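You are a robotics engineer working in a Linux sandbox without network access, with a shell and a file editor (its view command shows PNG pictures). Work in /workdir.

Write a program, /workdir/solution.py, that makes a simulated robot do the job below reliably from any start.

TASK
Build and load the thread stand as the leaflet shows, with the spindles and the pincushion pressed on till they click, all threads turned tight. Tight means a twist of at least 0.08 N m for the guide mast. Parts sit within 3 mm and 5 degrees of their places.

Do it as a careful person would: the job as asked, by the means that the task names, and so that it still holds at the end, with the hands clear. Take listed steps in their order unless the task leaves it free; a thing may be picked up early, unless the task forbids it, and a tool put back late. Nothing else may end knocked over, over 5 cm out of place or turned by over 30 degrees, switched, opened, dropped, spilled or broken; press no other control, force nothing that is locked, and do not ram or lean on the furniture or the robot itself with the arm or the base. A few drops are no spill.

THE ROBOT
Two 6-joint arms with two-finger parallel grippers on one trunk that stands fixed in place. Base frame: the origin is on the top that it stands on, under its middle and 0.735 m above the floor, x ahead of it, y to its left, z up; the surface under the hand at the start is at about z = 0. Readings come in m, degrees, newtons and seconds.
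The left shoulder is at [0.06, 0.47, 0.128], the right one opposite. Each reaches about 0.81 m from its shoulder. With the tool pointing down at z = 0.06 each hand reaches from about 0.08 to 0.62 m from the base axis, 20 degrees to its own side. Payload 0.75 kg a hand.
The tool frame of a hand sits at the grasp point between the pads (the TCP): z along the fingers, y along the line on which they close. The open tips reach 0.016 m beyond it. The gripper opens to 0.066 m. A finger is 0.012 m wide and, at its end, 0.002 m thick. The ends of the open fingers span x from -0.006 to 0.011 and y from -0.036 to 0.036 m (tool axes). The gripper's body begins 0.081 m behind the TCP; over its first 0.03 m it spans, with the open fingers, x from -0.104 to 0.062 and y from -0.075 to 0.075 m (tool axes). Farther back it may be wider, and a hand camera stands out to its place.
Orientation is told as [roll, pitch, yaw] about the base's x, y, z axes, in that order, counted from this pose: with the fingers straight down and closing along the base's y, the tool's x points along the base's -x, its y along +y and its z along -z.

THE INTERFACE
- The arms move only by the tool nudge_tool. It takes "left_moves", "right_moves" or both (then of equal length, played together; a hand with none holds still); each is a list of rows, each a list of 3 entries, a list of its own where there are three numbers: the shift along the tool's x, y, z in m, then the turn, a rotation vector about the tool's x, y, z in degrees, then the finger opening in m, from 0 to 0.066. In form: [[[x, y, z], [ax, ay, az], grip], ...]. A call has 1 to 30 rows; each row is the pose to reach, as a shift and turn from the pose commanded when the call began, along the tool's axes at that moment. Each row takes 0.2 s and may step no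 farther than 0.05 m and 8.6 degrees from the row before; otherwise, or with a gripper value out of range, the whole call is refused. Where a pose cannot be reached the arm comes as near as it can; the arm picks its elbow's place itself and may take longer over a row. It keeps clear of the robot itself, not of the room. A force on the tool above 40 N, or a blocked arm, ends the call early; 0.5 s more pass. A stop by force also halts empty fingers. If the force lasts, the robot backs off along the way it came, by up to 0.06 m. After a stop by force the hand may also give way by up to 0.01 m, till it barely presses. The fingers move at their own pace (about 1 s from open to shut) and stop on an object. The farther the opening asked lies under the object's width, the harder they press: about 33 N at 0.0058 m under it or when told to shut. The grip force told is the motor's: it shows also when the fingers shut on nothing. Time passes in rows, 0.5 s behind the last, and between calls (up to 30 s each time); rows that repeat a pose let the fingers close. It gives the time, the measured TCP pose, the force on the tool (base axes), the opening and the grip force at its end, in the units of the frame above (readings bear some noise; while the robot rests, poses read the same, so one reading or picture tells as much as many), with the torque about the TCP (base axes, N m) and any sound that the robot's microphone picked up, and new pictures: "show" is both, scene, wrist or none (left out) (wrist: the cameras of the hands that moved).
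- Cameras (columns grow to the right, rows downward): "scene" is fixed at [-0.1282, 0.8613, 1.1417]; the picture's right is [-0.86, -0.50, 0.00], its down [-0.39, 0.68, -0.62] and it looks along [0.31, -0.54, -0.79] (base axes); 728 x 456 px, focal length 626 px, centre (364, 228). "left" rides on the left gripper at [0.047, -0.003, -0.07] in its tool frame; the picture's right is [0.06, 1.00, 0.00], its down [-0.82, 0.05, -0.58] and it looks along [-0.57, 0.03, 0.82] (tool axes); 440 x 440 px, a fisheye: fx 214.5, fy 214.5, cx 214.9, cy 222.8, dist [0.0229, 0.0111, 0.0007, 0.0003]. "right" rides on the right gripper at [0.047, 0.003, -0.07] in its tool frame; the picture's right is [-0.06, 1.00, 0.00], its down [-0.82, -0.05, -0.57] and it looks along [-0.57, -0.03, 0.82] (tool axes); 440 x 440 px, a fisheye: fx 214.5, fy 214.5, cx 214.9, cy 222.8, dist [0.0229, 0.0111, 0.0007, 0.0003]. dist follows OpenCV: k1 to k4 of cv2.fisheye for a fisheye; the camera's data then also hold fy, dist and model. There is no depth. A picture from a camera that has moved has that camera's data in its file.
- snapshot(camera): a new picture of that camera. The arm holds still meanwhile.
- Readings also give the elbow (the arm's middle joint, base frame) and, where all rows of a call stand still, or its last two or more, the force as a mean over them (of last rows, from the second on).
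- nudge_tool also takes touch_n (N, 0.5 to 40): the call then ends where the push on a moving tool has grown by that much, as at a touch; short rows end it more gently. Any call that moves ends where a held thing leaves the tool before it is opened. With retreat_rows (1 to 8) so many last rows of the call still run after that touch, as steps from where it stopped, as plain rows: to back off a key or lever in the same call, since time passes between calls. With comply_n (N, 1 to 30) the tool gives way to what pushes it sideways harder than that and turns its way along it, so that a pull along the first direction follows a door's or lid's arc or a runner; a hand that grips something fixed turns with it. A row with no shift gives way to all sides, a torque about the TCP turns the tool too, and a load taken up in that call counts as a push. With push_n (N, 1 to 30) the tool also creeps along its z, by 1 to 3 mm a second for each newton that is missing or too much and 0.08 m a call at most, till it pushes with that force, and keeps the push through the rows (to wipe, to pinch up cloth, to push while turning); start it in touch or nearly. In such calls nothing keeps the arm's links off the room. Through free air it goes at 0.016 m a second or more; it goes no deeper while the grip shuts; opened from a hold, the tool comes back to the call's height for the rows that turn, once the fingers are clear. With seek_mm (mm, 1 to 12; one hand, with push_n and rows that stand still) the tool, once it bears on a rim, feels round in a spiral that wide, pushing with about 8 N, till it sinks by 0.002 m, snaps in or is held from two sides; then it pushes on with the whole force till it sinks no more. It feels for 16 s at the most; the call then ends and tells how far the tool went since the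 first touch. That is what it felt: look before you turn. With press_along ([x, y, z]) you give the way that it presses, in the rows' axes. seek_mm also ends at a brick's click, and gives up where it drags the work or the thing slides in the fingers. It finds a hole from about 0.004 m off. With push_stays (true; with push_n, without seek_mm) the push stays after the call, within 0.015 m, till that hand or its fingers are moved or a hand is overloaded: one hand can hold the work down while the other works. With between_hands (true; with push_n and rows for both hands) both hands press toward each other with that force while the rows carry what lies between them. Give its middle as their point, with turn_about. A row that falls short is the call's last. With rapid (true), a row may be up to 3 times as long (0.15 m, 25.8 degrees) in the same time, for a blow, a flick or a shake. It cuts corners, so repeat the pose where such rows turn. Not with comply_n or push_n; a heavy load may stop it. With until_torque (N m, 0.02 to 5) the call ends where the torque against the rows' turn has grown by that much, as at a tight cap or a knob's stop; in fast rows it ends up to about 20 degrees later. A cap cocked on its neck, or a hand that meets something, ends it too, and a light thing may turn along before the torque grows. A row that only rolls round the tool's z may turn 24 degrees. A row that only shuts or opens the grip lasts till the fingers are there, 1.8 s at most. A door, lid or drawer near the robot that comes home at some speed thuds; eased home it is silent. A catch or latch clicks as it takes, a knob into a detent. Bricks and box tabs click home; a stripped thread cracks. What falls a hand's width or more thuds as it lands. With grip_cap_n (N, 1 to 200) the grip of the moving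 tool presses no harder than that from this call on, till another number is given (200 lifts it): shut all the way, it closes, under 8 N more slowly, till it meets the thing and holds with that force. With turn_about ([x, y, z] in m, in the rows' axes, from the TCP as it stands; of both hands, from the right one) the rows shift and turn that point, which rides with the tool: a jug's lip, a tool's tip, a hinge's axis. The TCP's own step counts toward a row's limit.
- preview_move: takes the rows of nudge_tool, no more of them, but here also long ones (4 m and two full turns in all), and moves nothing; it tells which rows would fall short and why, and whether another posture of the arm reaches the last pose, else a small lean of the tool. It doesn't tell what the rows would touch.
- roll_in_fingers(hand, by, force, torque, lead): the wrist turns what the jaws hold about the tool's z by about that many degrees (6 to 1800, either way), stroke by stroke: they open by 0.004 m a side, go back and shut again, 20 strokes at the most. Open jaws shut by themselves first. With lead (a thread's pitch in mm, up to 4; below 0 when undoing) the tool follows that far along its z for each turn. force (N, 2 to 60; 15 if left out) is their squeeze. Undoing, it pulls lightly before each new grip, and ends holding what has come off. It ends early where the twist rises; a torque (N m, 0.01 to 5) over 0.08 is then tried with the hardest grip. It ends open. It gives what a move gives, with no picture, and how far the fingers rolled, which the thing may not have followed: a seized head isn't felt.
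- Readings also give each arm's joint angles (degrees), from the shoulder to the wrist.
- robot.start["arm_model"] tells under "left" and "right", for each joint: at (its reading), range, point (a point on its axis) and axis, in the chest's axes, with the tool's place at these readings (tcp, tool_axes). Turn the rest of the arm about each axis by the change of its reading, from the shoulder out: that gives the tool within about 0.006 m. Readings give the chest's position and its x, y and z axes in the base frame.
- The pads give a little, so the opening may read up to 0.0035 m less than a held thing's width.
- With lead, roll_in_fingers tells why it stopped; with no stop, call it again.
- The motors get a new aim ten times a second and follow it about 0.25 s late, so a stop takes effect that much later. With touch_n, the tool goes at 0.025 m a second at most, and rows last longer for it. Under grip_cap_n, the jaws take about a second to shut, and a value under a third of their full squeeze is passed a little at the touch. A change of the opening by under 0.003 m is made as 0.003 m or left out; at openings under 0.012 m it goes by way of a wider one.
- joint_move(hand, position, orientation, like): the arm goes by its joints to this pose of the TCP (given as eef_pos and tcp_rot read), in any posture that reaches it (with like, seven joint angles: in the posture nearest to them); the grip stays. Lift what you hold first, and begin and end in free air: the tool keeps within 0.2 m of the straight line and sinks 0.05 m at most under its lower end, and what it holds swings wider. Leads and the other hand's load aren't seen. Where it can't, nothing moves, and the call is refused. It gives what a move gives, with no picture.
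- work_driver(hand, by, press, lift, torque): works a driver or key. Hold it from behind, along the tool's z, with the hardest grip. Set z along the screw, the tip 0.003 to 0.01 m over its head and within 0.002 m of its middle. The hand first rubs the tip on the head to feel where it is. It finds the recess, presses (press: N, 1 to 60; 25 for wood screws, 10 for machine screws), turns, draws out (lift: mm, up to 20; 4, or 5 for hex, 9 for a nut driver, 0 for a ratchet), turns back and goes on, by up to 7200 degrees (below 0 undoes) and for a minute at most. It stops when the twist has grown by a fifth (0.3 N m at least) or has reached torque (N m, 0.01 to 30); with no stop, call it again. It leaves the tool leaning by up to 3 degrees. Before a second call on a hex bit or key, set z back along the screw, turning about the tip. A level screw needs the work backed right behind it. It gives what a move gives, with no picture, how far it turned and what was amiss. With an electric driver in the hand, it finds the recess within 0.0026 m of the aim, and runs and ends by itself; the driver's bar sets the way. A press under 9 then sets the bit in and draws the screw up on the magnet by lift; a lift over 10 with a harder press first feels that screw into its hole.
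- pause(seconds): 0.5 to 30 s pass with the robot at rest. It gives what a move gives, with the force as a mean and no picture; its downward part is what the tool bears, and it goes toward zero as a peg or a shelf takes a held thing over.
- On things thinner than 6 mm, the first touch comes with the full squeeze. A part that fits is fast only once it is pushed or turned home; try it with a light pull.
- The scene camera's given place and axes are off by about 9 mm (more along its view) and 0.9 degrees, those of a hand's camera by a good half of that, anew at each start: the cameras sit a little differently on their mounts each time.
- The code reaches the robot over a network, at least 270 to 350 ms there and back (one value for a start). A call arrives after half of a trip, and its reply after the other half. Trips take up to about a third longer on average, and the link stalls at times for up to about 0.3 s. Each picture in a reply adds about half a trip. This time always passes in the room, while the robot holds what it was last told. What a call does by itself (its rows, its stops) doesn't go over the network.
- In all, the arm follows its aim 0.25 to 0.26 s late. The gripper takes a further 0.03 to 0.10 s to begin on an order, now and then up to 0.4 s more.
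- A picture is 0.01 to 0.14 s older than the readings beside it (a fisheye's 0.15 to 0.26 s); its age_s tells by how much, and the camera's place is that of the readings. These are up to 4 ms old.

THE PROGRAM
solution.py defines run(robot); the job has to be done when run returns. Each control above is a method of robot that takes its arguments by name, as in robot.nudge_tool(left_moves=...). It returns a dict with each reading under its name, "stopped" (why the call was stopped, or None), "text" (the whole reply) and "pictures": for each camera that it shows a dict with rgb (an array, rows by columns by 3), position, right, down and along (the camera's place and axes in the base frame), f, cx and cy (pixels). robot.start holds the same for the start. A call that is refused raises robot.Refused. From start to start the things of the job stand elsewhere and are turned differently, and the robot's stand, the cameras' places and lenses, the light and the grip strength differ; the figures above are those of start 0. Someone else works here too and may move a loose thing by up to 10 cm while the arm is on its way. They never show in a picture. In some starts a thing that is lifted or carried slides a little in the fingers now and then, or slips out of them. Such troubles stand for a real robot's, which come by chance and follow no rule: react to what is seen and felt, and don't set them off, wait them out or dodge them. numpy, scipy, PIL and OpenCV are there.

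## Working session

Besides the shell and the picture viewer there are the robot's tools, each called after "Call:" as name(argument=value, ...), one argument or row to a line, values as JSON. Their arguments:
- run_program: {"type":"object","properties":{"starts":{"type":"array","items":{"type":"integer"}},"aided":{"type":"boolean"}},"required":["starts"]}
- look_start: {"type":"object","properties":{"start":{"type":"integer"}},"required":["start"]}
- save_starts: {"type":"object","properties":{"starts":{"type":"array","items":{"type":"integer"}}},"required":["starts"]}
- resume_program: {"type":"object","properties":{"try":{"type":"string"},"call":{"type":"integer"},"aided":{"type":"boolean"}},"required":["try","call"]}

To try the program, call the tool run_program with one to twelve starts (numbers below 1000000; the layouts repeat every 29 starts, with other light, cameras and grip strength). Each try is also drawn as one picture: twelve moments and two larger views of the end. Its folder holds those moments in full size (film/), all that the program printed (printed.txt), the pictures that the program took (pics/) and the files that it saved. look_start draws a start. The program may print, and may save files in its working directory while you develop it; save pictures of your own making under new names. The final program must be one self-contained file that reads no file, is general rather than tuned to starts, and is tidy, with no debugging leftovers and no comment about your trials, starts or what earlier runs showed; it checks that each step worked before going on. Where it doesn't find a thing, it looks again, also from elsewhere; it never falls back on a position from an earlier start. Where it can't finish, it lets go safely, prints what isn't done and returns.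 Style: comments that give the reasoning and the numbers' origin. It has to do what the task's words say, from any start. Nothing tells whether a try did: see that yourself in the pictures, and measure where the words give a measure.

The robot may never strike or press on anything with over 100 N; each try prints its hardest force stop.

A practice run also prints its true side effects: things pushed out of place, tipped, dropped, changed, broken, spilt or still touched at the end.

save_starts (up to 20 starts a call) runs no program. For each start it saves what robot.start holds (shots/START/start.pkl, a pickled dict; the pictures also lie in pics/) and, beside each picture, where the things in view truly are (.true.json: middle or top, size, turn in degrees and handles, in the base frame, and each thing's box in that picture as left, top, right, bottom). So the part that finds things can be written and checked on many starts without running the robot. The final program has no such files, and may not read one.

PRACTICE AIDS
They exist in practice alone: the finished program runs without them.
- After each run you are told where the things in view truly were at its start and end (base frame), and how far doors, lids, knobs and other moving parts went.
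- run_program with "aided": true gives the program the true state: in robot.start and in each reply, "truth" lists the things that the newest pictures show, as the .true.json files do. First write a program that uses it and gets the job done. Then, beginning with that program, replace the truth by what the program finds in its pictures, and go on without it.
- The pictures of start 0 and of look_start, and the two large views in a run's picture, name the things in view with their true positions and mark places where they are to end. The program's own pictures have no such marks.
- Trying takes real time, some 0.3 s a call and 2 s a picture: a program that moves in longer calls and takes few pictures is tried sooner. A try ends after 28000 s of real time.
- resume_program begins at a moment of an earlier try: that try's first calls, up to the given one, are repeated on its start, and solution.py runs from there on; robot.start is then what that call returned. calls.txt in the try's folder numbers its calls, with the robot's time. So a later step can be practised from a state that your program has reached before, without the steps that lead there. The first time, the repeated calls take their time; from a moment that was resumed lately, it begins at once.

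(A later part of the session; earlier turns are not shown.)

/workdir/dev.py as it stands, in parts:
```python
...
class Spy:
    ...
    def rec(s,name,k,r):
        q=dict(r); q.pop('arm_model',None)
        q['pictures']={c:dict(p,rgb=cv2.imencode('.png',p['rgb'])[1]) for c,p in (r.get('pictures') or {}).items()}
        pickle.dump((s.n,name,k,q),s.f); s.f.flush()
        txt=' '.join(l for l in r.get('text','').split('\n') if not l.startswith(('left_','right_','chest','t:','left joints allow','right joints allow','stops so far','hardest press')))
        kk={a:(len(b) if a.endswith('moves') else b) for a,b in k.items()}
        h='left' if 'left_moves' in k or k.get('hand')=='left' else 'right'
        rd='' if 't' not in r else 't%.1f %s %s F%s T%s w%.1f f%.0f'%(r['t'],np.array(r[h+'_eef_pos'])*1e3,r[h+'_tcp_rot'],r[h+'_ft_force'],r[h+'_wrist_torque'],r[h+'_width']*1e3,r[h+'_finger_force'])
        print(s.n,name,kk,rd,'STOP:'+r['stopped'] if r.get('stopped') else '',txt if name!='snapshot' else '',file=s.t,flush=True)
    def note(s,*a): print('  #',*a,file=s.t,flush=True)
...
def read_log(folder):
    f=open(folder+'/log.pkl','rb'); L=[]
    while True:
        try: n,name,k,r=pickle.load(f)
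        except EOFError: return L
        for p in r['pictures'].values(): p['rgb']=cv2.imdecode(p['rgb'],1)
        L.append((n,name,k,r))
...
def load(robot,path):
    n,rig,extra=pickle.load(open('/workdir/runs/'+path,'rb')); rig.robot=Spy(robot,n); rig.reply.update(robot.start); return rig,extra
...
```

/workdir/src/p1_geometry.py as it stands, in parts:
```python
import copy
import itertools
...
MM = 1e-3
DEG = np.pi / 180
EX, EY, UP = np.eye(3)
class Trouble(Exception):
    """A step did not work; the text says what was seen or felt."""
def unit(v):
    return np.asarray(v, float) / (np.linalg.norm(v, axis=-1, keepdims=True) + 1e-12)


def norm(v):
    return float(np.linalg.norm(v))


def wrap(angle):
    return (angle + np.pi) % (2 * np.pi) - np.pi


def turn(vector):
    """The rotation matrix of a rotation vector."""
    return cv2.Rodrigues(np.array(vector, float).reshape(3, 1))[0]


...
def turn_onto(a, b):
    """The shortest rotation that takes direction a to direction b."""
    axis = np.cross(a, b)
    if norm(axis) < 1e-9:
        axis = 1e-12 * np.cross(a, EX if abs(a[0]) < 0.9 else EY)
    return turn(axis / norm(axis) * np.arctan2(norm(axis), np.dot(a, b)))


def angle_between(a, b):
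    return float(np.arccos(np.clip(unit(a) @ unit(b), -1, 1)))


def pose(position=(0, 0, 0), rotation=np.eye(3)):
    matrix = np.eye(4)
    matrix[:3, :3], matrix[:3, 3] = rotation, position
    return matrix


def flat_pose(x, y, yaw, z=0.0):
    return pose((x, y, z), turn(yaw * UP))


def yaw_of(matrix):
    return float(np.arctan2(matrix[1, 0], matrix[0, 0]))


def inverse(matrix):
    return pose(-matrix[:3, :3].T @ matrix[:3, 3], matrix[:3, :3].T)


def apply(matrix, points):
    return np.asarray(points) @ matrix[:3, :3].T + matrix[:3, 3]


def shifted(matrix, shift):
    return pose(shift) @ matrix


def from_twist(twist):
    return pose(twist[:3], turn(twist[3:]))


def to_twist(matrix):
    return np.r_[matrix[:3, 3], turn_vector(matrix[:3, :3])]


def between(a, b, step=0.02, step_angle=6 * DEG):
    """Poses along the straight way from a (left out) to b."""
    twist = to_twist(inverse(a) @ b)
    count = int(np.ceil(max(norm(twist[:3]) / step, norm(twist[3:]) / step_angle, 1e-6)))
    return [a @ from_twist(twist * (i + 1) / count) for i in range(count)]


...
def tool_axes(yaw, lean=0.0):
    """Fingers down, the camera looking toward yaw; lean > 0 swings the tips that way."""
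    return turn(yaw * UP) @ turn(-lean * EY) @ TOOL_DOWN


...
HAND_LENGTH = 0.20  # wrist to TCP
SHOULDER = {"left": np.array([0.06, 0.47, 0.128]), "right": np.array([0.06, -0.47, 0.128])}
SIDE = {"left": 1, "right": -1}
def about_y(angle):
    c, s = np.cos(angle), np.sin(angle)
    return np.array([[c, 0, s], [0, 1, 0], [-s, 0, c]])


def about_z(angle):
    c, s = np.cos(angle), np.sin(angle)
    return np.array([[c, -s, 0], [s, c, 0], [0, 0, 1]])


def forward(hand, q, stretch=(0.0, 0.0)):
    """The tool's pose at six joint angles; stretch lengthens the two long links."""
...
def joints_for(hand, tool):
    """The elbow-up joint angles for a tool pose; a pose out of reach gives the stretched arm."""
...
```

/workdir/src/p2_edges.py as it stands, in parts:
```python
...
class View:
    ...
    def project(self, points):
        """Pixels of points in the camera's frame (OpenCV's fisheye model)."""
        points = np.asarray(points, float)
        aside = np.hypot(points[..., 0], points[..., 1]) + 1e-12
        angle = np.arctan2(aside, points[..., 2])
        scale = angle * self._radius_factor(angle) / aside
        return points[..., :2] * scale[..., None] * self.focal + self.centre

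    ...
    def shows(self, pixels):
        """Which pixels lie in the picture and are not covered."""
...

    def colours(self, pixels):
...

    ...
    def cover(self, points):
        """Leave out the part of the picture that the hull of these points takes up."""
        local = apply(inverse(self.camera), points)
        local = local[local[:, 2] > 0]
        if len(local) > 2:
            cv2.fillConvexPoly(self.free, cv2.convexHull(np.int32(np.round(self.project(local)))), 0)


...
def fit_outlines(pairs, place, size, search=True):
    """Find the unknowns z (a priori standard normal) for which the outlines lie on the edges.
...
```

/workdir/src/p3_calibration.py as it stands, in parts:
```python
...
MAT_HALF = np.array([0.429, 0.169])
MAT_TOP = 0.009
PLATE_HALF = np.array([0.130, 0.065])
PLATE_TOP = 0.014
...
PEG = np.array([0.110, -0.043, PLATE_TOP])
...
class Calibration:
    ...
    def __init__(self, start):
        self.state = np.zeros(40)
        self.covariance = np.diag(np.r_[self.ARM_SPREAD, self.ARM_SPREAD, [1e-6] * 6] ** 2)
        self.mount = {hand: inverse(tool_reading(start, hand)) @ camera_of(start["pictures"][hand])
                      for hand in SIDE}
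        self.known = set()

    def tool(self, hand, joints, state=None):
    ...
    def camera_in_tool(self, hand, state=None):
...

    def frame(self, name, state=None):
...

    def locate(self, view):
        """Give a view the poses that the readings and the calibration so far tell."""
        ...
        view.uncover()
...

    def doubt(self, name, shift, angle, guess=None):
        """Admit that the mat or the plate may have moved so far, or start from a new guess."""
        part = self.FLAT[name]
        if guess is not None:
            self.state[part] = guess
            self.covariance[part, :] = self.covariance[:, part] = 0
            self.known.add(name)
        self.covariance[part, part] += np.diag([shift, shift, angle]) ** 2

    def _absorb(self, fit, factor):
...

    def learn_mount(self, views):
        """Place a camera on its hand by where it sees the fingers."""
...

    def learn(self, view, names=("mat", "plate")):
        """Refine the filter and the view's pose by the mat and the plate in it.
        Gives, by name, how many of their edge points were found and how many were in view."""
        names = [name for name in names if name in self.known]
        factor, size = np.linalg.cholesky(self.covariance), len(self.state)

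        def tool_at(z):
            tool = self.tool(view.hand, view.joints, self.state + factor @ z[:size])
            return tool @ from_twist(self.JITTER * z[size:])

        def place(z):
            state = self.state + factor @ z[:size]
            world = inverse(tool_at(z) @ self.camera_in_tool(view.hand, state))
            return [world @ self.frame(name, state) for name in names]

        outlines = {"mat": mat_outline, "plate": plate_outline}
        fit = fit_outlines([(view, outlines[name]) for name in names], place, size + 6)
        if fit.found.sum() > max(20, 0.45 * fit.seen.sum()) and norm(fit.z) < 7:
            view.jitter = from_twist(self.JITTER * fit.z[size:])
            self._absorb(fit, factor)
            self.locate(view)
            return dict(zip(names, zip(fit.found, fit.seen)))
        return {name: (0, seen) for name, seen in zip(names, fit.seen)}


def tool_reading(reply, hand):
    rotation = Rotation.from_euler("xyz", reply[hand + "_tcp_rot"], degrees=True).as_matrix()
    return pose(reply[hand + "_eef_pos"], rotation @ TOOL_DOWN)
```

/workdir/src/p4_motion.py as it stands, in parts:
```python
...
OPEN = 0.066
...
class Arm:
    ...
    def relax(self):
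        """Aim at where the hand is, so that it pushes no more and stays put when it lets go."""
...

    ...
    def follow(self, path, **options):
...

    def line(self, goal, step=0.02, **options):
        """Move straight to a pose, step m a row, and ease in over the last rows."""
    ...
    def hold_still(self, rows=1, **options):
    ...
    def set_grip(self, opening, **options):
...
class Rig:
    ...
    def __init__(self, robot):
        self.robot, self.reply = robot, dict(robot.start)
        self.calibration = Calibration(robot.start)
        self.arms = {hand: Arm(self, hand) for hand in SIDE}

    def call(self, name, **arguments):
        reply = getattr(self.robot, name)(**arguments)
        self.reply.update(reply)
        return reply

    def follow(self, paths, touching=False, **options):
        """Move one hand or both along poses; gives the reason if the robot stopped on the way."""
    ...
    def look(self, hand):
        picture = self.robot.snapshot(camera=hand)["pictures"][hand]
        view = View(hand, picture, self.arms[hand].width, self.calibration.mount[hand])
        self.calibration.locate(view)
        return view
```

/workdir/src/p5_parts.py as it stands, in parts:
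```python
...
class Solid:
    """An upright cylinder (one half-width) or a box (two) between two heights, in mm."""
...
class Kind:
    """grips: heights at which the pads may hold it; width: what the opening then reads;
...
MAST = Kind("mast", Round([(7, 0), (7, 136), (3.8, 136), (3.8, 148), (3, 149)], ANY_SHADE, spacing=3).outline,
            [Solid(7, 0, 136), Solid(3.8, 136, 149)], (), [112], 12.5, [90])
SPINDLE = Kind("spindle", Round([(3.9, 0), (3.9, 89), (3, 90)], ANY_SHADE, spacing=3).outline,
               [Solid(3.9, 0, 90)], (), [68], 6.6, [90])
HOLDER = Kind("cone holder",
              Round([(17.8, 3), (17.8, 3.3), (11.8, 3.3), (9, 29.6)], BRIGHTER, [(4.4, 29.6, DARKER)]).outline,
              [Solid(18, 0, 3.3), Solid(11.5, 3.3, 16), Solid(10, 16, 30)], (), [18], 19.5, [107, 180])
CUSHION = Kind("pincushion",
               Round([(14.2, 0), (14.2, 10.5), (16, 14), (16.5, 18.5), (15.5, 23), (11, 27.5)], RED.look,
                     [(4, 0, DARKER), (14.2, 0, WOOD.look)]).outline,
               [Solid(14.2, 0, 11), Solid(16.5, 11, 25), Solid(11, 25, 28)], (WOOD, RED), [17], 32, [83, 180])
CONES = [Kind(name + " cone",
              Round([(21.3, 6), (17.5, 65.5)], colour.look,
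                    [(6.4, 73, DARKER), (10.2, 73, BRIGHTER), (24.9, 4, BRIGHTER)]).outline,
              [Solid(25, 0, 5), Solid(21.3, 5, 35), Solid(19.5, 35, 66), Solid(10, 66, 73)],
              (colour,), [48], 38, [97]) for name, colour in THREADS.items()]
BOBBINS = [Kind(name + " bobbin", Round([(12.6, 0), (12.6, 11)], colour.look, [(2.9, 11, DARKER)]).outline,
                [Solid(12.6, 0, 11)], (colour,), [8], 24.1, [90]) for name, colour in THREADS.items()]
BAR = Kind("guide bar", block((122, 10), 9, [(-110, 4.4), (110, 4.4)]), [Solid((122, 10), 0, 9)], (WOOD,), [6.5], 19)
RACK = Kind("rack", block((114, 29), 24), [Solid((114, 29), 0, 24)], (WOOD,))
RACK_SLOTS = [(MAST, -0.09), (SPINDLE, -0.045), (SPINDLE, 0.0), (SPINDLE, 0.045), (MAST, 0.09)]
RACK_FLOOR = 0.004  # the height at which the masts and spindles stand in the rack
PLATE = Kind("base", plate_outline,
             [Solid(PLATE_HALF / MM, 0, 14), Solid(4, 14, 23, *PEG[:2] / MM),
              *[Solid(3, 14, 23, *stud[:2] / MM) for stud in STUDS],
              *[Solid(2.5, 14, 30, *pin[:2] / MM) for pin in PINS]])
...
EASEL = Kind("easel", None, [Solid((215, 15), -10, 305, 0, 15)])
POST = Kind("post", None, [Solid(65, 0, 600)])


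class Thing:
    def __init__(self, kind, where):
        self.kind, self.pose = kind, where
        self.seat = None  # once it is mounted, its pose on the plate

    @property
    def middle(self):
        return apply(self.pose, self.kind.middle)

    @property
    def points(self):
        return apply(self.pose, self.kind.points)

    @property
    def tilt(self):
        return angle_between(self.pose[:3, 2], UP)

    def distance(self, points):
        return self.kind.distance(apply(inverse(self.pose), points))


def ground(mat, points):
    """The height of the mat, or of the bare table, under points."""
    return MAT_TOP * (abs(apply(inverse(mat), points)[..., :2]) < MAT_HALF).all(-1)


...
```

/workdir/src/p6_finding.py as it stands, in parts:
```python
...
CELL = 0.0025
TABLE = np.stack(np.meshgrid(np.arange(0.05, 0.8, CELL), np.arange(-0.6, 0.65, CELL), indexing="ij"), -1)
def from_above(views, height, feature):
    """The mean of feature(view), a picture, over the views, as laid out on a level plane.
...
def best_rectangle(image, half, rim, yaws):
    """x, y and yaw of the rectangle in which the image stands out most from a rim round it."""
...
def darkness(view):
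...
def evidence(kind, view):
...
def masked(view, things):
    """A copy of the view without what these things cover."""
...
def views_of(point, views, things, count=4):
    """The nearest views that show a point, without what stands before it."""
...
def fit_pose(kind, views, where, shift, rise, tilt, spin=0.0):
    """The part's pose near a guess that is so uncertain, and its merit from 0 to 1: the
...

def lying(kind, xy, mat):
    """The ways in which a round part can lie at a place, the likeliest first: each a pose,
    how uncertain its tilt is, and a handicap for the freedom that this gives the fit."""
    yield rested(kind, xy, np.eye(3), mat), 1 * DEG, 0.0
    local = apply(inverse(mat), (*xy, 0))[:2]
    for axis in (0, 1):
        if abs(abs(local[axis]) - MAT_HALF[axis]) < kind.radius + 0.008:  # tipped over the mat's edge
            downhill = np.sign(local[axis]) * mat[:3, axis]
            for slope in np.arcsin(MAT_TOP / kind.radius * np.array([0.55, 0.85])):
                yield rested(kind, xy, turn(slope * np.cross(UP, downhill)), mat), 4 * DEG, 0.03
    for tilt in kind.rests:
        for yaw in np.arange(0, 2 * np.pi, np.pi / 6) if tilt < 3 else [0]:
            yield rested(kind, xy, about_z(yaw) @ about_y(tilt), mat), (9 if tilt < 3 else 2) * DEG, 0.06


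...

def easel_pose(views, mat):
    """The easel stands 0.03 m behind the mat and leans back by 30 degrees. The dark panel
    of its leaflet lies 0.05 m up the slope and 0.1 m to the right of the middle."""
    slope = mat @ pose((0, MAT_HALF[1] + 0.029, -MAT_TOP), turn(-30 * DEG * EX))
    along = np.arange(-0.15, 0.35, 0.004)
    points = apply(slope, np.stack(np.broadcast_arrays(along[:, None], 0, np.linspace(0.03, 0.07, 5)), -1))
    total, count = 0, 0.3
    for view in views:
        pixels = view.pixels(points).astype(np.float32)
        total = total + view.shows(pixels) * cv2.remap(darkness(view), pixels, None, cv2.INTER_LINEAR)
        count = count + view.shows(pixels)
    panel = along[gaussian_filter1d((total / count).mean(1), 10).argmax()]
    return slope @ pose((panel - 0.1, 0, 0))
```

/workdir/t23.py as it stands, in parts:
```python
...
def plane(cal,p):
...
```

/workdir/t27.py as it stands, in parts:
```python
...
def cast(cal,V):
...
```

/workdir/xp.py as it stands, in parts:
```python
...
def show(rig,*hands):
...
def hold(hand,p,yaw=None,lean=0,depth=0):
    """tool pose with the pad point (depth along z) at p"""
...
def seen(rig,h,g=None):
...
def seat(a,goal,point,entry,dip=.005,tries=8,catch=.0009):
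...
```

```bash
cd /workdir && python3 - <<'E'
s=open('src/p5_parts.py').read()
s=s[:s.index('def ground(')].rstrip()+'\n'
s=s.replace('''class Thing:
    def __init__(self, kind, where):
        self.kind, self.pose = kind, where
        self.seat = None  # once it is mounted, its pose on the plate
''','''class Thing:
    def __init__(self, kind, where):
        self.kind, self.pose = kind, where
        self.seat = None  # once it is mounted, its pose on the plate
        self.in_hand = None  # while it is held, its pose in the tool's frame
''')
open('src/p5_parts.py','w').write(s)

s=open('src/p6_finding.py').read()
a=s.index('def lying(')
s=s[:a]+'''def easel_pose(views, mat):
    """The easel stands 0.03 m behind the mat and leans back by 30 degrees. The dark panel
    of its leaflet lies 0.05 m up the slope and 0.1 m to the right of the middle."""
    slope = mat @ pose((0, MAT_HALF[1] + 0.029, -MAT_TOP), turn(-30 * DEG * EX))
    along = np.arange(-0.15, 0.35, 0.004)
    points = apply(slope, np.stack(np.broadcast_arrays(along[:, None], 0, np.linspace(0.03, 0.07, 5)), -1))
    total, count = 0, 0.3
    for view in views:
        pixels = view.pixels(points).astype(np.float32)
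        total = total + view.shows(pixels) * cv2.remap(darkness(view), pixels, None, cv2.INTER_LINEAR)
        count = count + view.shows(pixels)
    panel = along[gaussian_filter1d((total / count).mean(1), 10).argmax()]
    return slope @ pose((panel - 0.1, 0, 0))


SURE = 0.45  # a merit that wrong places stay well under
DEBUG = None


class Scene:
    """What is known to be on the table, apart from what the hands hold."""

    def __init__(self, calibration):
        self.calibration = calibration
        self.plate = Thing(PLATE, None)
        self.things = [Thing(POST, np.eye(4))]

    @property
    def mat(self):
        return self.calibration.frame("mat")

    def all(self, kind):
        return [thing for thing in self.things if thing.kind is kind]

    def loose(self, kind):
        return [thing for thing in self.all(kind) if thing.seat is None]

    def without(self, *left_out):
        return [thing for thing in self.things if thing not in left_out]

    def follow_plate(self):
        self.plate.pose = self.calibration.frame("plate")
        for thing in self.things:
            if thing.seat is not None:
                thing.pose = self.plate.pose @ thing.seat

    def ground(self, points):
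        """The height of the mat, or of the bare table, under points."""
        return MAT_TOP * (abs(apply(inverse(self.mat), points)[..., :2]) < MAT_HALF).all(-1)

    def levels(self):
        """What a part can lie on: each a frame in its top face and its half sizes."""
        blocks = [(thing.pose, thing.kind.solids[0].half) for thing in self.all(PLATE) + self.all(RACK)]
        return [(self.mat, MAT_HALF)] + [(shifted(where, 2 * half[2] * UP), half[:2]) for where, half in blocks]

    def rested(self, kind, xy, rotation):
        """The pose of a part so turned, with its middle over xy, let down till it touches."""
        where = pose((*xy, 0), rotation) @ pose(-kind.middle)
        points = apply(where, kind.points)
        floor = np.max([top[2, 3] * (abs(apply(inverse(top), points)[:, :2]) < half).all(1)
                        for top, half in self.levels()], 0)
        return shifted(where, (floor - points[:, 2]).max() * UP)

    def lying(self, kind, xy, yaw=0.0):
        """The ways in which a part can lie at a place, the likeliest first: each a pose, how
        uncertain its tilt is, and a handicap for the freedom that this gives the fit."""
        flat = self.rested(kind, xy, about_z(yaw))
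        yield flat, 0.5 * DEG, 0.0
        for (top, half), axis in itertools.product(self.levels(), (0, 1)):
            local = apply(inverse(top) @ flat, kind.points)
            sign = np.sign(local[:, axis].mean())
            beyond = sign * local[:, axis] - half[axis]
            if beyond.min() < 0.005 and beyond.mean() > -0.006 and abs(local[:, 1 - axis]).min() < half[1 - axis]:
                # With its middle past an edge, it tips over that edge till its far side lands.
                for reach in beyond.max() + np.array([-0.003, 0.003]):
                    slope = np.arcsin(min(0.7, MAT_TOP / max(reach, MM)))
                    tipped = turn(slope * sign * np.cross(UP, top[:3, axis])) @ about_z(yaw)
                    yield self.rested(kind, xy, tipped), 0.2 * slope + DEG, 0.03
        for tilt in kind.rests:
            for heading in np.arange(0, 2 * np.pi, np.pi / 6) if tilt < 3 else [0]:
                yield self.rested(kind, xy, about_z(heading) @ about_y(tilt)), (9 if tilt < 3 else 2) * DEG, 0.06

    def identify(self, kind, views, xy, shift, yaw=0.0, spin=0.0):
        """The best of the ways in which a part can lie near xy: (merit, pose)."""
        best = (-1.0, None)
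        for guess, tilt, handicap in self.lying(kind, xy, yaw):
            if best[0] < 0.85 - 2 * handicap:
                where, merit = fit_pose(kind, views, guess, shift, 0.0007 + 0.02 * tilt, tilt, spin)
                best = max(best, (merit - handicap, where), key=lambda entry: entry[0])
        return best

    def find(self, kind, views, count=1):
        """The best few places, as (merit, pose), for parts of a kind that are not known yet."""
        height = 0.034 if kind is HOLDER else MAT_TOP + kind.middle[2]
        known = [thing for thing in self.things if thing.kind not in (PLATE, POST)]
        votes, weights = from_above([masked(view, known) for view in views], height,
                                    lambda view: evidence(kind, view))
        votes *= weights / (weights + 0.3)
        if not kind.round:
            *xy, yaw = best_rectangle(votes, kind.solids[0].half[:2], 0.02, DEG * np.arange(0, 180, 3))
            return [self.identify(kind, views_of(np.r_[xy, height], views, known), xy, 0.005, yaw, 2 * DEG)]
        votes = cv2.GaussianBlur(votes, (0, 0), 0.35 * kind.radius / CELL)
        for thing in self.things:
            votes[thing.distance(np.dstack([TABLE, np.full(votes.shape, 0.04)])) < 0.2 * kind.radius] = 0
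        found = []
        while len(found) < count + 3 and sum(merit > SURE for merit, _ in found) < count and votes.max() > 0.1:
            xy = TABLE.reshape(-1, 2)[votes.argmax()]
            merit, where = self.identify(kind, views_of(np.r_[xy, height], views, known, 3), xy, 0.3 * kind.radius)
            if DEBUG: DEBUG('==', kind.name, xy / MM, votes.max(), merit)
            votes[np.linalg.norm(TABLE - xy, axis=-1) < 1.7 * kind.radius] = 0
            if all(norm(apply(where, kind.middle) - apply(other, kind.middle)) > 0.02 for _, other in found):
                found.append((merit, where))
        return sorted(found, key=lambda entry: -entry[0])[:count]

    def find_plate(self, views):
        """Start the filter's plate afresh from its tint; the wooden peg tells its ends apart."""
        x, y, yaw = best_rectangle(from_above(views, MAT_TOP + PLATE_TOP, plate_tint)[0],
                                   PLATE_HALF, 0.02, DEG * np.arange(0, 180, 4))
        warmth = from_above(views, MAT_TOP + PLATE_TOP + 0.005, lambda view: evidence(CUSHION, view))[0]
        pegs = [apply(flat_pose(x, y, yaw + half_turn), PEG)[:2] for half_turn in (0, np.pi)]
        yaw += np.pi * np.argmax([warmth[np.linalg.norm(TABLE - peg, axis=-1) < 0.012].max(initial=0) for peg in pegs])
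        self.calibration.doubt("plate", 0.006, 0.04, (x, y, wrap(yaw)))
'''
open('src/p6_finding.py','w').write(s)

s=open('src/p3_calibration.py').read()
a=s.index('    def learn(self'); b=s.index('def tool_reading')
s=s[:a]+'''    def learn(self, view, names):
        """Refine the filter and the view's pose by the mat, the plate or both in it, unless
        the picture lacks most of their edges. Gives how many edge points of each it found."""
        factor, size = np.linalg.cholesky(self.covariance), len(self.state)

        def place(z):
            state = self.state + factor @ z[:size]
            tool = self.tool(view.hand, view.joints, state) @ from_twist(self.JITTER * z[size:])
            world = inverse(tool @ self.camera_in_tool(view.hand, state))
            return [world @ self.frame(name, state) for name in names]

        outlines = {"mat": mat_outline, "plate": plate_outline}
        fit = fit_outlines([(view, outlines[name]) for name in names], place, size + 6)
        if DEBUG: DEBUG('learn', names, fit.found, fit.seen, '%.1f' % norm(fit.z))
        if fit.found.sum() < 20 or (fit.found < 0.5 * fit.seen - 6).any() or norm(fit.z) > 7:
            return np.zeros(len(names))
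        view.jitter = from_twist(self.JITTER * fit.z[size:])
        self._absorb(fit, factor)
        self.locate(view)
        return fit.found


'''+s[b:]
s=s.replace("        self.known = set()\n","").replace("            self.known.add(name)\n","")
open('src/p3_calibration.py','w').write(s)
E
cat > src/p7_planning.py <<'E'


# ----------------------------------------------------------------------------
# Planning: which poses suit an arm, and how far the hand keeps from things.
# ----------------------------------------------------------------------------
# The hand in the tool's frame, in mm, from the task's figures and pictures of one hand by the
# other: the fingers' rail, the motor, the fisheye, the second camera and the wrist.
HAND_BODY = np.vstack([solid.points(0.018) for solid in (
    Solid((22, 76), -108, -72), Solid((32, 30), -200, -108, -3), Solid((20, 11), -93, -70, 42),
    Solid((35, 23), -135, -82, -70), Solid((45, 45), -230, -135))])
# A finger's cross-section at some z: x from and to, y (outward from the pad's face) from and to.
FINGER_SECTIONS = np.array([(-72, -20, 20, 5, 29), (-55, -27, 29, 5, 29), (-40, -22, 24, 4, 26), (16, -3, 9, 0, 2)])
FINGER = MM * np.array([(x, y, z) for z in (16, 12, 7, 1, -6, -14, -23, -33, -44, -55, -68)
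                        for section in [[np.interp(z, FINGER_SECTIONS[:, 0], c) for c in FINGER_SECTIONS.T[1:]]]
                        for x in np.linspace(*section[:2], 3 if z > 0 else 5) for y in section[2:]])
PAD = np.array([0.003, 0.0, 0.011])  # where the pads hold: in their middle, 5 mm from their ends
NEAR = 0.04  # what is farther off than this is of no concern
Bulk = namedtuple("Bulk", "points margins")


def bulk(opening=None, load=None):
    """Points on the hand, with its fingers if an opening is given, and on what it holds.
    Their margins allow for the gaps between them and for the errors of calibration."""
    parts = [(HAND_BODY, np.full(len(HAND_BODY), 0.008))]
    if opening is not None:
        parts += [((FINGER + opening / 2 * EY) * [1, side, 1], 0.002 + 0.04 * (0.016 - FINGER[:, 2])) for side in (1, -1)]
    if load is not None:
        parts += [(apply(load.in_hand, load.kind.points), np.full(len(load.kind.points), 0.003))]
    return Bulk(*map(np.concatenate, zip(*parts)))


def clearance(scene, tools, body, things, over=0.0):
    """For each tool pose, how far the hand stays from the things and from the ground, or
    from a level that lies over the ground."""
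    tools = np.asarray(tools)
    points = np.einsum("pij,nj->pni", tools[:, :3, :3], body.points) + tools[:, None, :3, 3]
    margins = np.broadcast_to(body.margins, points.shape[:2])
    # A fingertip may graze the ground, or the plate, at no harm.
    gaps = np.minimum(points[..., 2] - scene.ground(points) - over - 1.5 * (margins - 0.003), NEAR)
    for thing in things:
        corners = thing.points
        low, high = corners.min(0) - NEAR, corners.max(0) + NEAR
        near = points[..., 2] < high[2]
        near[near] = ((points[near] > low) & (points[near] < high)).all(1)
        if near.any():
            grace = 0.003 if thing.kind is PLATE else 0.0
            gaps[near] = np.minimum(gaps[near], thing.distance(points[near]) - margins[near] + grace)
    return gaps.min(1)


# From the shoulder to the wrist. The stretched arm has 0.606 m, but the nearer it comes to that,
# the farther the play of its joints throws the tool.
FINE_SPAN, FULL_SPAN = 0.572, 0.59
# Farther back than this, the right upper arm meets the wall behind it.
SHOULDER_LIMIT = {"left": -35 * DEG, "right": -12 * DEG}


def strain(hand, tool, limit=FULL_SPAN):
    """How ill a pose suits the arm: 0 at best, about 1 near a limit, infinite beyond it."""
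    span = norm(tool[:3, 3] - HAND_LENGTH * tool[:3, 2] - SHOULDER[hand])
    if span > limit:
        return np.inf
    _, shoulder, _, roll, pitch, spin = joints_for(hand, tool) / DEG
    if shoulder * DEG < SHOULDER_LIMIT[hand] or not 22 < pitch < 119 or abs(spin) > 165 or abs(roll) > 100:
        return np.inf
    return ((max(0, span - 0.5) / 0.065) ** 2 + (max(0, 45 - pitch) / 25) ** 2 + (min(0, shoulder + 5) / 30) ** 2
            + 0.5 * (roll / 80) ** 2 + 0.3 * (spin / 165) ** 2)


def crowding(gap):
    """The cost of a clearance: 0 from 12 mm on, infinite under 0."""
    return np.where(gap < 0, np.inf, 2 * np.maximum(0, 1 - gap / 0.012) ** 2)


def holding(height, lean, pad=PAD):
    """The tool's pose in the frame of a part that it holds at this height and lean."""
    return pose(height * UP, tool_axes(0, lean)) @ pose(-pad)


def best_station(scene, hand, tools, opening, rise, things, thing=None, limit=FULL_SPAN):
    """Of these tool poses, the one that the hand can best come down to from rise m above,
    as (cost, index). Only the hand's body has to keep off the thing that it is about."""
    costs = np.array([strain(hand, tool, limit) for tool in tools])
    for index in np.flatnonzero(np.isfinite(costs)):
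        costs[index] += 0.3 * strain(hand, shifted(tools[index], rise * UP))
    gaps = np.full(len(tools), NEAR)
    for height in np.linspace(0, rise, int(rise / 0.035) + 2):
        live = np.flatnonzero(np.isfinite(costs) & (gaps >= 0))
        if len(live):
            raised = pose(height * UP) @ np.asarray(tools)[live]
            gaps[live] = np.minimum(gaps[live], clearance(scene, raised, bulk(opening), things))
            if thing is not None and height == 0:
                gaps[live] = np.minimum(gaps[live], clearance(scene, raised, bulk(), [thing]))
    costs += crowding(gaps)
    return costs.min(), int(costs.argmin())


def within_reach(hand, tool):
    """The pose, drawn toward the shoulder or pushed from it as far as the arm needs, or None."""
    outward = unit((tool[:3, 3] - SHOULDER[hand]) * [1, 1, 0])
    trials = (shifted(tool, shift * outward) for shift in sorted(np.linspace(-0.2, 0.2, 21), key=abs))
    return next((trial for trial in trials if strain(hand, trial) < np.inf), None)


def swing(hand, a, b):
    """Rows from a to b along which every joint turns evenly."""
    first, last = joints_for(hand, a), joints_for(hand, b)
    rough = [forward(hand, q) for q in np.linspace(first, last, 9)]
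    twists = np.array([to_twist(inverse(p) @ q) for p, q in zip(rough, rough[1:])])
    count = 8 * max(np.linalg.norm(twists[:, :3], axis=1).max() / ROW_SHIFT,
                    np.linalg.norm(twists[:, 3:], axis=1).max() / ROW_TURN)
    return [forward(hand, q) for q in np.linspace(first, last, int(count) + 2)[1:-1]] + [b]


def route(scene, arm, goal):
    """Rows to a pose in free air: up, across and down. They keep 0.03 m from all things where
    they can, as the arm cuts corners, and over the cones' height, as things may have been moved."""
    start, body, best = arm.tool, bulk(max(arm.grip, arm.width), arm.load), (np.inf, None)
    allowed = min(0.005, clearance(scene, [start, goal], body, scene.things).min() - 0.002)
    for height in np.arange(min(start[2, 3], goal[2, 3]), 0.42, 0.035):
        up, over = [end if end[2, 3] >= height else within_reach(arm.hand, shifted(end, (height - end[2, 3]) * UP))
                    for end in (start, goal)]
        if up is None or over is None:
            continue
        across = swing(arm.hand, up, over)
        path = between(start, up, 0.02, ROW_TURN) + [up] * (up is not start) + across
        path += [over] + between(over, goal, 0.015, ROW_TURN) if over is not goal else []
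        gaps = clearance(scene, path, body, scene.things)
        cost = (0.02 * len(path) + (np.maximum(0, 1 - gaps / 0.03) ** 2).sum()
                + 0.3 * np.clip(-clearance(scene, across, body, [], 0.08) / 0.03, 0, 1).sum())
        if gaps.min() >= allowed and cost < best[0]:
            best = cost, path
    if best[1] is None:
        raise Trouble(f"the {arm.hand} hand has no free way")
    return best[1]


def viewpoint(scene, hand, point, earlier):
    """A pose from which the hand sees a point well and from elsewhere than the earlier views,
    as (cost, pose). It stays over the cones' height."""
    tools = [pose(point, tool_axes(yaw, lean)) @ pose((aside, 0, -distance))
             for yaw in DEG * np.arange(0, 360, 20) for lean in DEG * np.array([-40, -20, 0, 20])
             for distance in (0.14, 0.2) for aside in (0.0, 0.07)]
    tools = [tool for tool in tools if strain(hand, tool) < np.inf]
    if not tools:
        return np.inf, None
    eyes = (tools @ scene.calibration.camera_in_tool(hand))[:, :3, 3]
    rays = np.linspace(point + 0.04 * unit(eyes - point), eyes, 30, axis=1)
    costs = (np.array([0.5 * strain(hand, tool) for tool in tools]) + 5 * np.linalg.norm(eyes - point, axis=1)
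             + 3 * (1 - unit(eyes - point)[:, 2])
             + crowding(np.minimum(clearance(scene, tools, bulk(OPEN), scene.things) - 0.015,
                                   clearance(scene, tools, bulk(OPEN), [], 0.08))))
    for thing in scene.things:
        costs += thing.distance(rays).min(1) < 0.012
    for view in earlier:
        costs += 2 * np.maximum(0, 1 - np.linalg.norm(eyes - view.camera[:3, 3], axis=1) / 0.12)
    return costs.min(), tools[costs.argmin()]
E
```

```text
(no output)
```

```bash
cd /workdir && python3 - <<'E'
from dev import *
L=read_log('runs/018_start18')
for n,name,k,r in L:
    if 'snap' in r.get('text','').replace('snapshot','') or name=='roll_in_fingers':
        print(n,name,{a:b for a,b in k.items() if 'moves' not in a},[x for x in r if x not in('text','pictures')][-8:],r['stopped'])
        print('   ',[l for l in r['text'].split('\n') if not l.startswith(('left_','right_','chest'))])
E
grep -h "STOP" runs/*/trace.txt | sed 's/.*STOP://' | cut -c1-200 | sed 's/[0-9.]\+/N/g' | sort | uniq -c | sort -rn | head -20
```

```text
102 roll_in_fingers {'hand': 'left', 'by': 900, 'lead': 1.0, 'torque': 0.15} ['right_finger_force', 'right_joint angles', 'right_elbow', 'chest position', 'chest axes', 'fingers rolled', 'strokes', 'truth'] None
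    ['t: 263.7', 'fingers rolled: 570.0', 'strokes: 4']
105 roll_in_fingers {'hand': 'left', 'by': 900, 'lead': 1.0, 'torque': 0.15} ['right_finger_force', 'right_joint angles', 'right_elbow', 'chest position', 'chest axes', 'fingers rolled', 'strokes', 'truth'] None
    ['t: 335.8', 'fingers rolled: 900.0', 'strokes: 6']
108 roll_in_fingers {'hand': 'left', 'by': 900, 'lead': 1.0, 'torque': 0.15} ['right_finger_force', 'right_joint angles', 'right_elbow', 'chest position', 'chest axes', 'fingers rolled', 'strokes', 'truth'] the twist at the wrist rose to the torque asked for
    ['t: 388.1', 'fingers rolled: 238.0', 'strokes: 4', 'stopped: the twist at the wrist rose to the torque asked for']
134 nudge_tool {'push_n': 6} ['right_finger_force', 'right_joint angles', 'right_elbow', "left joints allow a turn about the tool's z of", 'chest position', 'chest axes', 'heard', 'truth'] None
    ['t: 441.3', "left joints allow a turn about the tool's z of: [210.0, -130.0]", 'heard: snap']
      2 the jaws are shut, and hold nothing fingers rolled: N strokes: N stopped: the jaws are shut, and hold nothing
      2 stopped in row N (left hand): the force on the tool passed its limit at N N (the readings are from after the stop); the commanded pose is now the measured one stopped in row N (left hand): the force 
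      1 the twist at the wrist rose to the torque asked for fingers rolled: N strokes: N stopped: the twist at the wrist rose to the torque asked for
      1 the grip shut on nothing fingers rolled: N strokes: N stopped: the grip shut on nothing
      1 stopped in row N (right hand): the held thing left the tool; the commanded pose is now the measured one right joints allow a turn about the tool's z of: [N, -N] hardest press of base, trunk or
      1 stopped in row N (right hand): the arm was blocked (upper arm on something outside); the commanded pose is now the measured one the right upper arm leant on something, up to N N stopped in row N (rig
      1 stopped in row N (right hand): the arm was blocked (upper arm on something outside); the commanded pose is now the measured one right joints allow a turn about the tool's z of: [N, -N] the rig
      1 stopped in row N (left hand): the force on the tool changed by as much as was asked; the commanded pose now lies on the row's line, as far along as the tool got stopped in row N (left hand): the force
```

```bash
cd /workdir && python3 - <<'E'
s=open('src/p5_parts.py').read()
s=s.replace("        self.seat = None  # once it is mounted, its pose on the plate\n","        self.carrier = self.seat = None  # the plate or the rack, and its pose on that\n")
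s=s.replace('''POST = Kind("post", None, [Solid(65, 0, 600)])
''','''POST = Kind("post", None, [Solid(65, 0, 600)])
# The hand in the tool's frame, from the task's figures and pictures of one hand by the other:
# the fingers' rail, the motor, the fisheye, the second camera, the wrist and, roughly, the fingers.
HAND = Kind("hand", None, [Solid((22, 76), -108, -72), Solid((32, 30), -200, -108, -3), Solid((20, 11), -93, -70, 42),
                           Solid((35, 23), -135, -82, -70), Solid((45, 45), -230, -135), Solid((25, 45), -72, 16)])
''')
open('src/p5_parts.py','w').write(s)
s=open('src/p7_planning.py').read()
a=s.index('# The hand in the tool'); b=s.index("# A finger's cross")
s=s[:a]+"HAND_BODY = np.vstack([solid.points(0.018) for solid in HAND.solids[:-1]])\n"+s[b:]
s=s.replace('''    for index in np.flatnonzero(np.isfinite(costs)):
        costs[index] += 0.3 * strain(hand, shifted(tools[index], rise * UP))
''','''    for index in np.flatnonzero(np.isfinite(costs)):
        lean = angle_between(tools[index][:3, 2], -UP)
        costs[index] += 0.3 * strain(hand, shifted(tools[index], rise * UP)) + (lean / (50 * DEG)) ** 2
''')
s=s.replace('''    costs = np.array([strain(hand, tool, limit) for tool in tools])
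''','''    costs = np.array([strain(hand, tool, limit) if tool[2, 2] < -0.45 else np.inf for tool in tools])
''')
s=s.replace('def route(scene, arm, goal):','def route(scene, arm, goal, things):').replace("[start, goal], body, scene.things)","[start, goal], body, things)").replace("path, body, scene.things)","path, body, things)")
s+='''

def spun(kind, where):
    """The poses of a part that can't be told from this one."""
    return where @ np.array([pose(rotation=about_z(angle)) for angle in DEG * np.arange(0, 360, 10 if kind.round else 180)])


def turned_like(kind, where, hold, tool):
    """The tool's pose at this hold on a part, spun round it to be most like another pose."""
    rest = where[:3, :3].T @ tool[:3, :3] @ hold[:3, :3].T
    angle = np.arctan2(rest[1, 0] - rest[0, 1], rest[0, 0] + rest[1, 1])
    return where @ pose(rotation=about_z(angle if kind.round else np.pi * round(angle / np.pi))) @ hold


PICK_GAP, RELEASE_GAP = 0.015, 0.009  # by how much the fingers open beyond a part's width
# where: the part's pose; rise: from how high it comes down; limit: of the arm's span there
Goal = namedtuple("Goal", "where rise limit")
Move = namedtuple("Move", "cost hand thing hold goal")
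NO_MOVE = Move(np.inf, None, None, None, None)


def pick_rise(thing):
    return 0.053 if thing.kind is MAST else 0.075


def pick_opening(thing):
    across = thing.kind.width if thing.tilt < 50 * DEG else 2 * thing.kind.radius
    return min(OPEN, across + PICK_GAP)


def pick_station(scene, hand, thing, hold):
    tools = spun(thing.kind, thing.pose) @ hold
    cost, index = best_station(scene, hand, tools, pick_opening(thing), pick_rise(thing), scene.without(thing), thing)
    return cost, tools[index]


def place_station(scene, hand, thing, hold, goal):
    tools = spun(thing.kind, goal.where) @ hold
    cost, index = best_station(scene, hand, tools, thing.kind.width + RELEASE_GAP, goal.rise,
                               scene.without(thing), limit=goal.limit)
    return cost, tools[index]


def best_move(scene, thing, goals, penalties=None):
    """The hand, the hold and the goal with which a part is best taken and put down."""
    kind, picks, best = thing.kind, [], NO_MOVE
    for hand, height, lean in itertools.product(SIDE, kind.grips, DEG * np.arange(-150, 151, 10)):
        # A mast is screwed on by rolling the wrist, so it has to lie on the wrist's axis.
        hold = holding(height, lean, PAD * [0, 1, 1] if kind is MAST else PAD)
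        cost = pick_station(scene, hand, thing, hold)[0] + 3 * (kind is MAST and lean != 0)
        picks += [(cost, hand, hold)] * bool(np.isfinite(cost))
    picks.sort(key=lambda pick: pick[0])
    for goal, penalty in zip(goals, penalties or [0] * len(goals)):
        for cost, hand, hold in picks:
            if cost + penalty < best.cost - 0.3:
                cost += penalty + place_station(scene, hand, thing, hold, goal)[0]
                best = Move(cost, hand, thing, hold, goal) if cost < best.cost else best
    return best


def discomfort(hand, xy):
    """0 in the ring round a shoulder in which its hand works best, 1 at 0.07 m outside of it."""
    return (np.maximum(0, abs(np.linalg.norm(xy - SHOULDER[hand][:2], axis=-1) - 0.39) - 0.09) / 0.07) ** 2


def free_spots(scene, thing, hands, keep_out=()):
    """Level places with room round them that these hands reach, as goals and their penalties.
    A part stands upright there, but one that is upside down is first laid on its side."""
    kind, others, found = thing.kind, scene.without(thing) + list(keep_out), []
    grid = np.mgrid[0.12:0.53:0.02, -0.44:0.58:0.02].reshape(2, -1).T
    grid = grid[sum(discomfort(hand, grid) for hand in hands) < 6]
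    tilt = kind.rests[0] if thing.tilt > 135 * DEG else 0.0
    for yaw in DEG * np.arange(0, 360 if tilt else 1 if kind.round else 180, 30 if tilt else 15):
        rotation = about_z(yaw) @ about_y(tilt)
        outline = cv2.convexHull(np.float32((kind.points - kind.middle) @ rotation[:2].T))[:, 0]
        rim = np.vstack([np.linspace(a, b, int(norm(b - a) / 0.02) + 1, False) for a, b in zip(outline, np.roll(outline, 1, 0))])
        points = np.dstack([grid[:, None] + rim + 0.008 * unit(rim), np.full((len(grid), len(rim)), 0.016)])
        floor = scene.ground(points)
        room = np.min([other.distance(points).min(1) for other in others], 0)
        costs = (sum(discomfort(hand, grid) for hand in hands) + 3 * np.maximum(0, 1 - room / 0.055) ** 2
                 + 1.5 * np.linalg.norm(grid - thing.middle[:2], axis=1) + (floor[:, 0] == 0) * (2 if kind is HOLDER else 0.3))
        usable = (np.ptp(floor, axis=1) == 0) & (room > 0.008) & (points[..., 0].min(1) > 0.06) & (abs(points[..., 1]).max(1) < 0.6)
        found += [(costs[i], grid[i], rotation) for i in np.flatnonzero(usable)]
    chosen = []
    for cost, xy, rotation in sorted(found, key=lambda spot: spot[0]):
        if len(chosen) < 16 and all(norm(xy - other) > 0.03 or other_rotation is not rotation for _, other, other_rotation in chosen):
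            chosen.append((cost, xy, rotation))
    return [Goal(scene.rested(kind, xy, rotation), 0.06, FULL_SPAN) for _, xy, rotation in chosen], [cost for cost, _, _ in chosen]


# ----------------------------------------------------------------------------
# Where the base should stand. A mast can be screwed on only with the hand straight
# down, and only the left hand reaches the rack, so both studs have to be near it.
# ----------------------------------------------------------------------------
MOUNTS = np.array([*STUDS, PEG, *HOLES, *PINS])
PLATE_RIM = Solid(PLATE_HALF / MM, 10, 10).points(0.02)
# What two hands can pinch to slide the base: a place on it, the pads' height and the width.
HANDLES = [(pin, 0.0105, 0.005) for pin in PINS[::2]] + [(stud, 0.0085, 0.006) for stud in STUDS] + [(PEG, 0.0085, 0.008)]
Slide = namedtuple("Slide", "path grips blockers")


def awkwardness(scene, where):
    """Under 1 where the whole job can be done with the base at this pose."""
    reach = np.linalg.norm(apply(where, MOUNTS)[:, :2] - SHOULDER["left"][:2], axis=1)
    inset = (MAT_HALF - abs(apply(inverse(scene.mat) @ where, MOUNTS)[:, :2])).min()
    room = min(thing.distance(apply(where, PLATE_RIM)).min() for thing in scene.all(RACK) + scene.all(EASEL))
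    return ((max(0, reach[:2].max() - 0.49) / 0.025) ** 2 + (max(0, reach.max() - 0.52) / 0.04) ** 2
            + (max(0, 0.29 - reach.min()) / 0.05) ** 2 + (max(0, 0.006 - inset) / 0.008) ** 2
            + (max(0, 0.05 - room) / 0.03) ** 2)


def plate_path(start, end, count):
    turned = wrap(yaw_of(end) - yaw_of(start))
    return [flat_pose(*(start[:2, 3] + part * (end[:2, 3] - start[:2, 3])), yaw_of(start) + part * turned, MAT_TOP)
            for part in np.linspace(0, 1, count)]


def in_the_way(scene, path):
    """The things that the base would touch along a path, or stand too near to at its end."""
    found, back = [], np.array([inverse(where) for where in path])
    for thing in scene.things:
        if thing.kind is not PLATE and thing.carrier is None and norm(thing.middle - path[0][:3, 3]) < 0.7:
            points = thing.points
            points = points[points[:, 2] < 0.06][::2]
            local = np.einsum("pij,nj->pni", back[:, :2, :3], points) + back[:, None, :2, 3]
            gaps = np.linalg.norm(np.maximum(abs(local) - PLATE_HALF, 0), axis=-1).min(1)
            if gaps.min() < min(0.012, gaps[0] - 0.002) or gaps[-1] < 0.025:
                found.append(thing)
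    return found


def best_slide(scene):
    """The slide that brings the base to a good place with the least turning and clearing."""
    start, options = scene.plate.pose, []
    for x, y, yaw in itertools.product(np.arange(0.24, 0.42, 0.012), np.arange(0.0, 0.32, 0.016), DEG * np.arange(0, 360, 15)):
        end, turned = flat_pose(x, y, yaw, MAT_TOP), abs(wrap(yaw - yaw_of(start)))
        if turned < 110 * DEG and np.linalg.norm(apply(end, STUDS)[:, :2] - SHOULDER["left"][:2], axis=1).max() < 0.56:
            options.append((4 * awkwardness(scene, end) + 1.5 * turned + 5 * norm(end[:3, 3] - start[:3, 3]), end))
    ranked = []
    for cost, end in sorted(options, key=lambda option: option[0])[:300]:
        path = plate_path(start, end, 7)
        blockers = in_the_way(scene, path)
        if not any(thing.kind in (RACK, EASEL, POST) for thing in blockers):
            ranked.append((cost + sum(1.0 if thing.kind.round else 1.5 for thing in blockers), path, blockers))
    best = (np.inf, None)
    for cost, path, blockers in sorted(ranked, key=lambda option: option[0])[:40]:
        if cost < best[0] - 1.5:
            effort, grips = best_grips(scene, path, scene.without(*blockers))
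            best = (cost + effort, Slide(path, grips, blockers)) if cost + effort < best[0] else best
    if best[1] is None:
        raise Trouble("the base can't be slid to where the left hand reaches both studs")
    return best[1]


def best_grips(scene, path, things):
    """For each hand a handle's width and the tool's pose in the plate's frame, such that both
    can follow the path; with the cost of that."""
    taken = [thing.seat[:2, 3] for thing in things if thing.carrier is scene.plate]
    riding = [thing for thing in things if scene.plate in (thing, thing.carrier)]
    standing, choices = [thing for thing in things if thing not in riding], {}
    for hand in SIDE:
        choices[hand] = []
        for place, height, width in HANDLES:
            if all(norm(place[:2] - xy) > 0.01 for xy in taken):
                holds = [pose(place, about_z(spin)) @ holding(height, lean) for spin in DEG * np.arange(0, 360, 30)
                         for lean in DEG * np.array([-15, 0, 15, 30])]
                costs = np.array([max(strain(hand, where @ hold) for where in path[::3]) + 1 + hold[2, 2] for hold in holds])
                for index in np.argsort(costs)[:6]:
                    if np.isfinite(costs[index]):
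                        tools, body = [where @ holds[index] for where in path], bulk(width + PICK_GAP)
                        gap = min(clearance(scene, tools, body, standing).min(), 0.006 + clearance(scene, tools[:1], body, riding)[0])
                        hover = max(strain(hand, shifted(tool, 0.06 * UP)) for tool in tools[::6])
                        choices[hand].append((costs[index] + crowding(gap) + 0.2 * hover, width, holds[index]))
    best = (np.inf, None)
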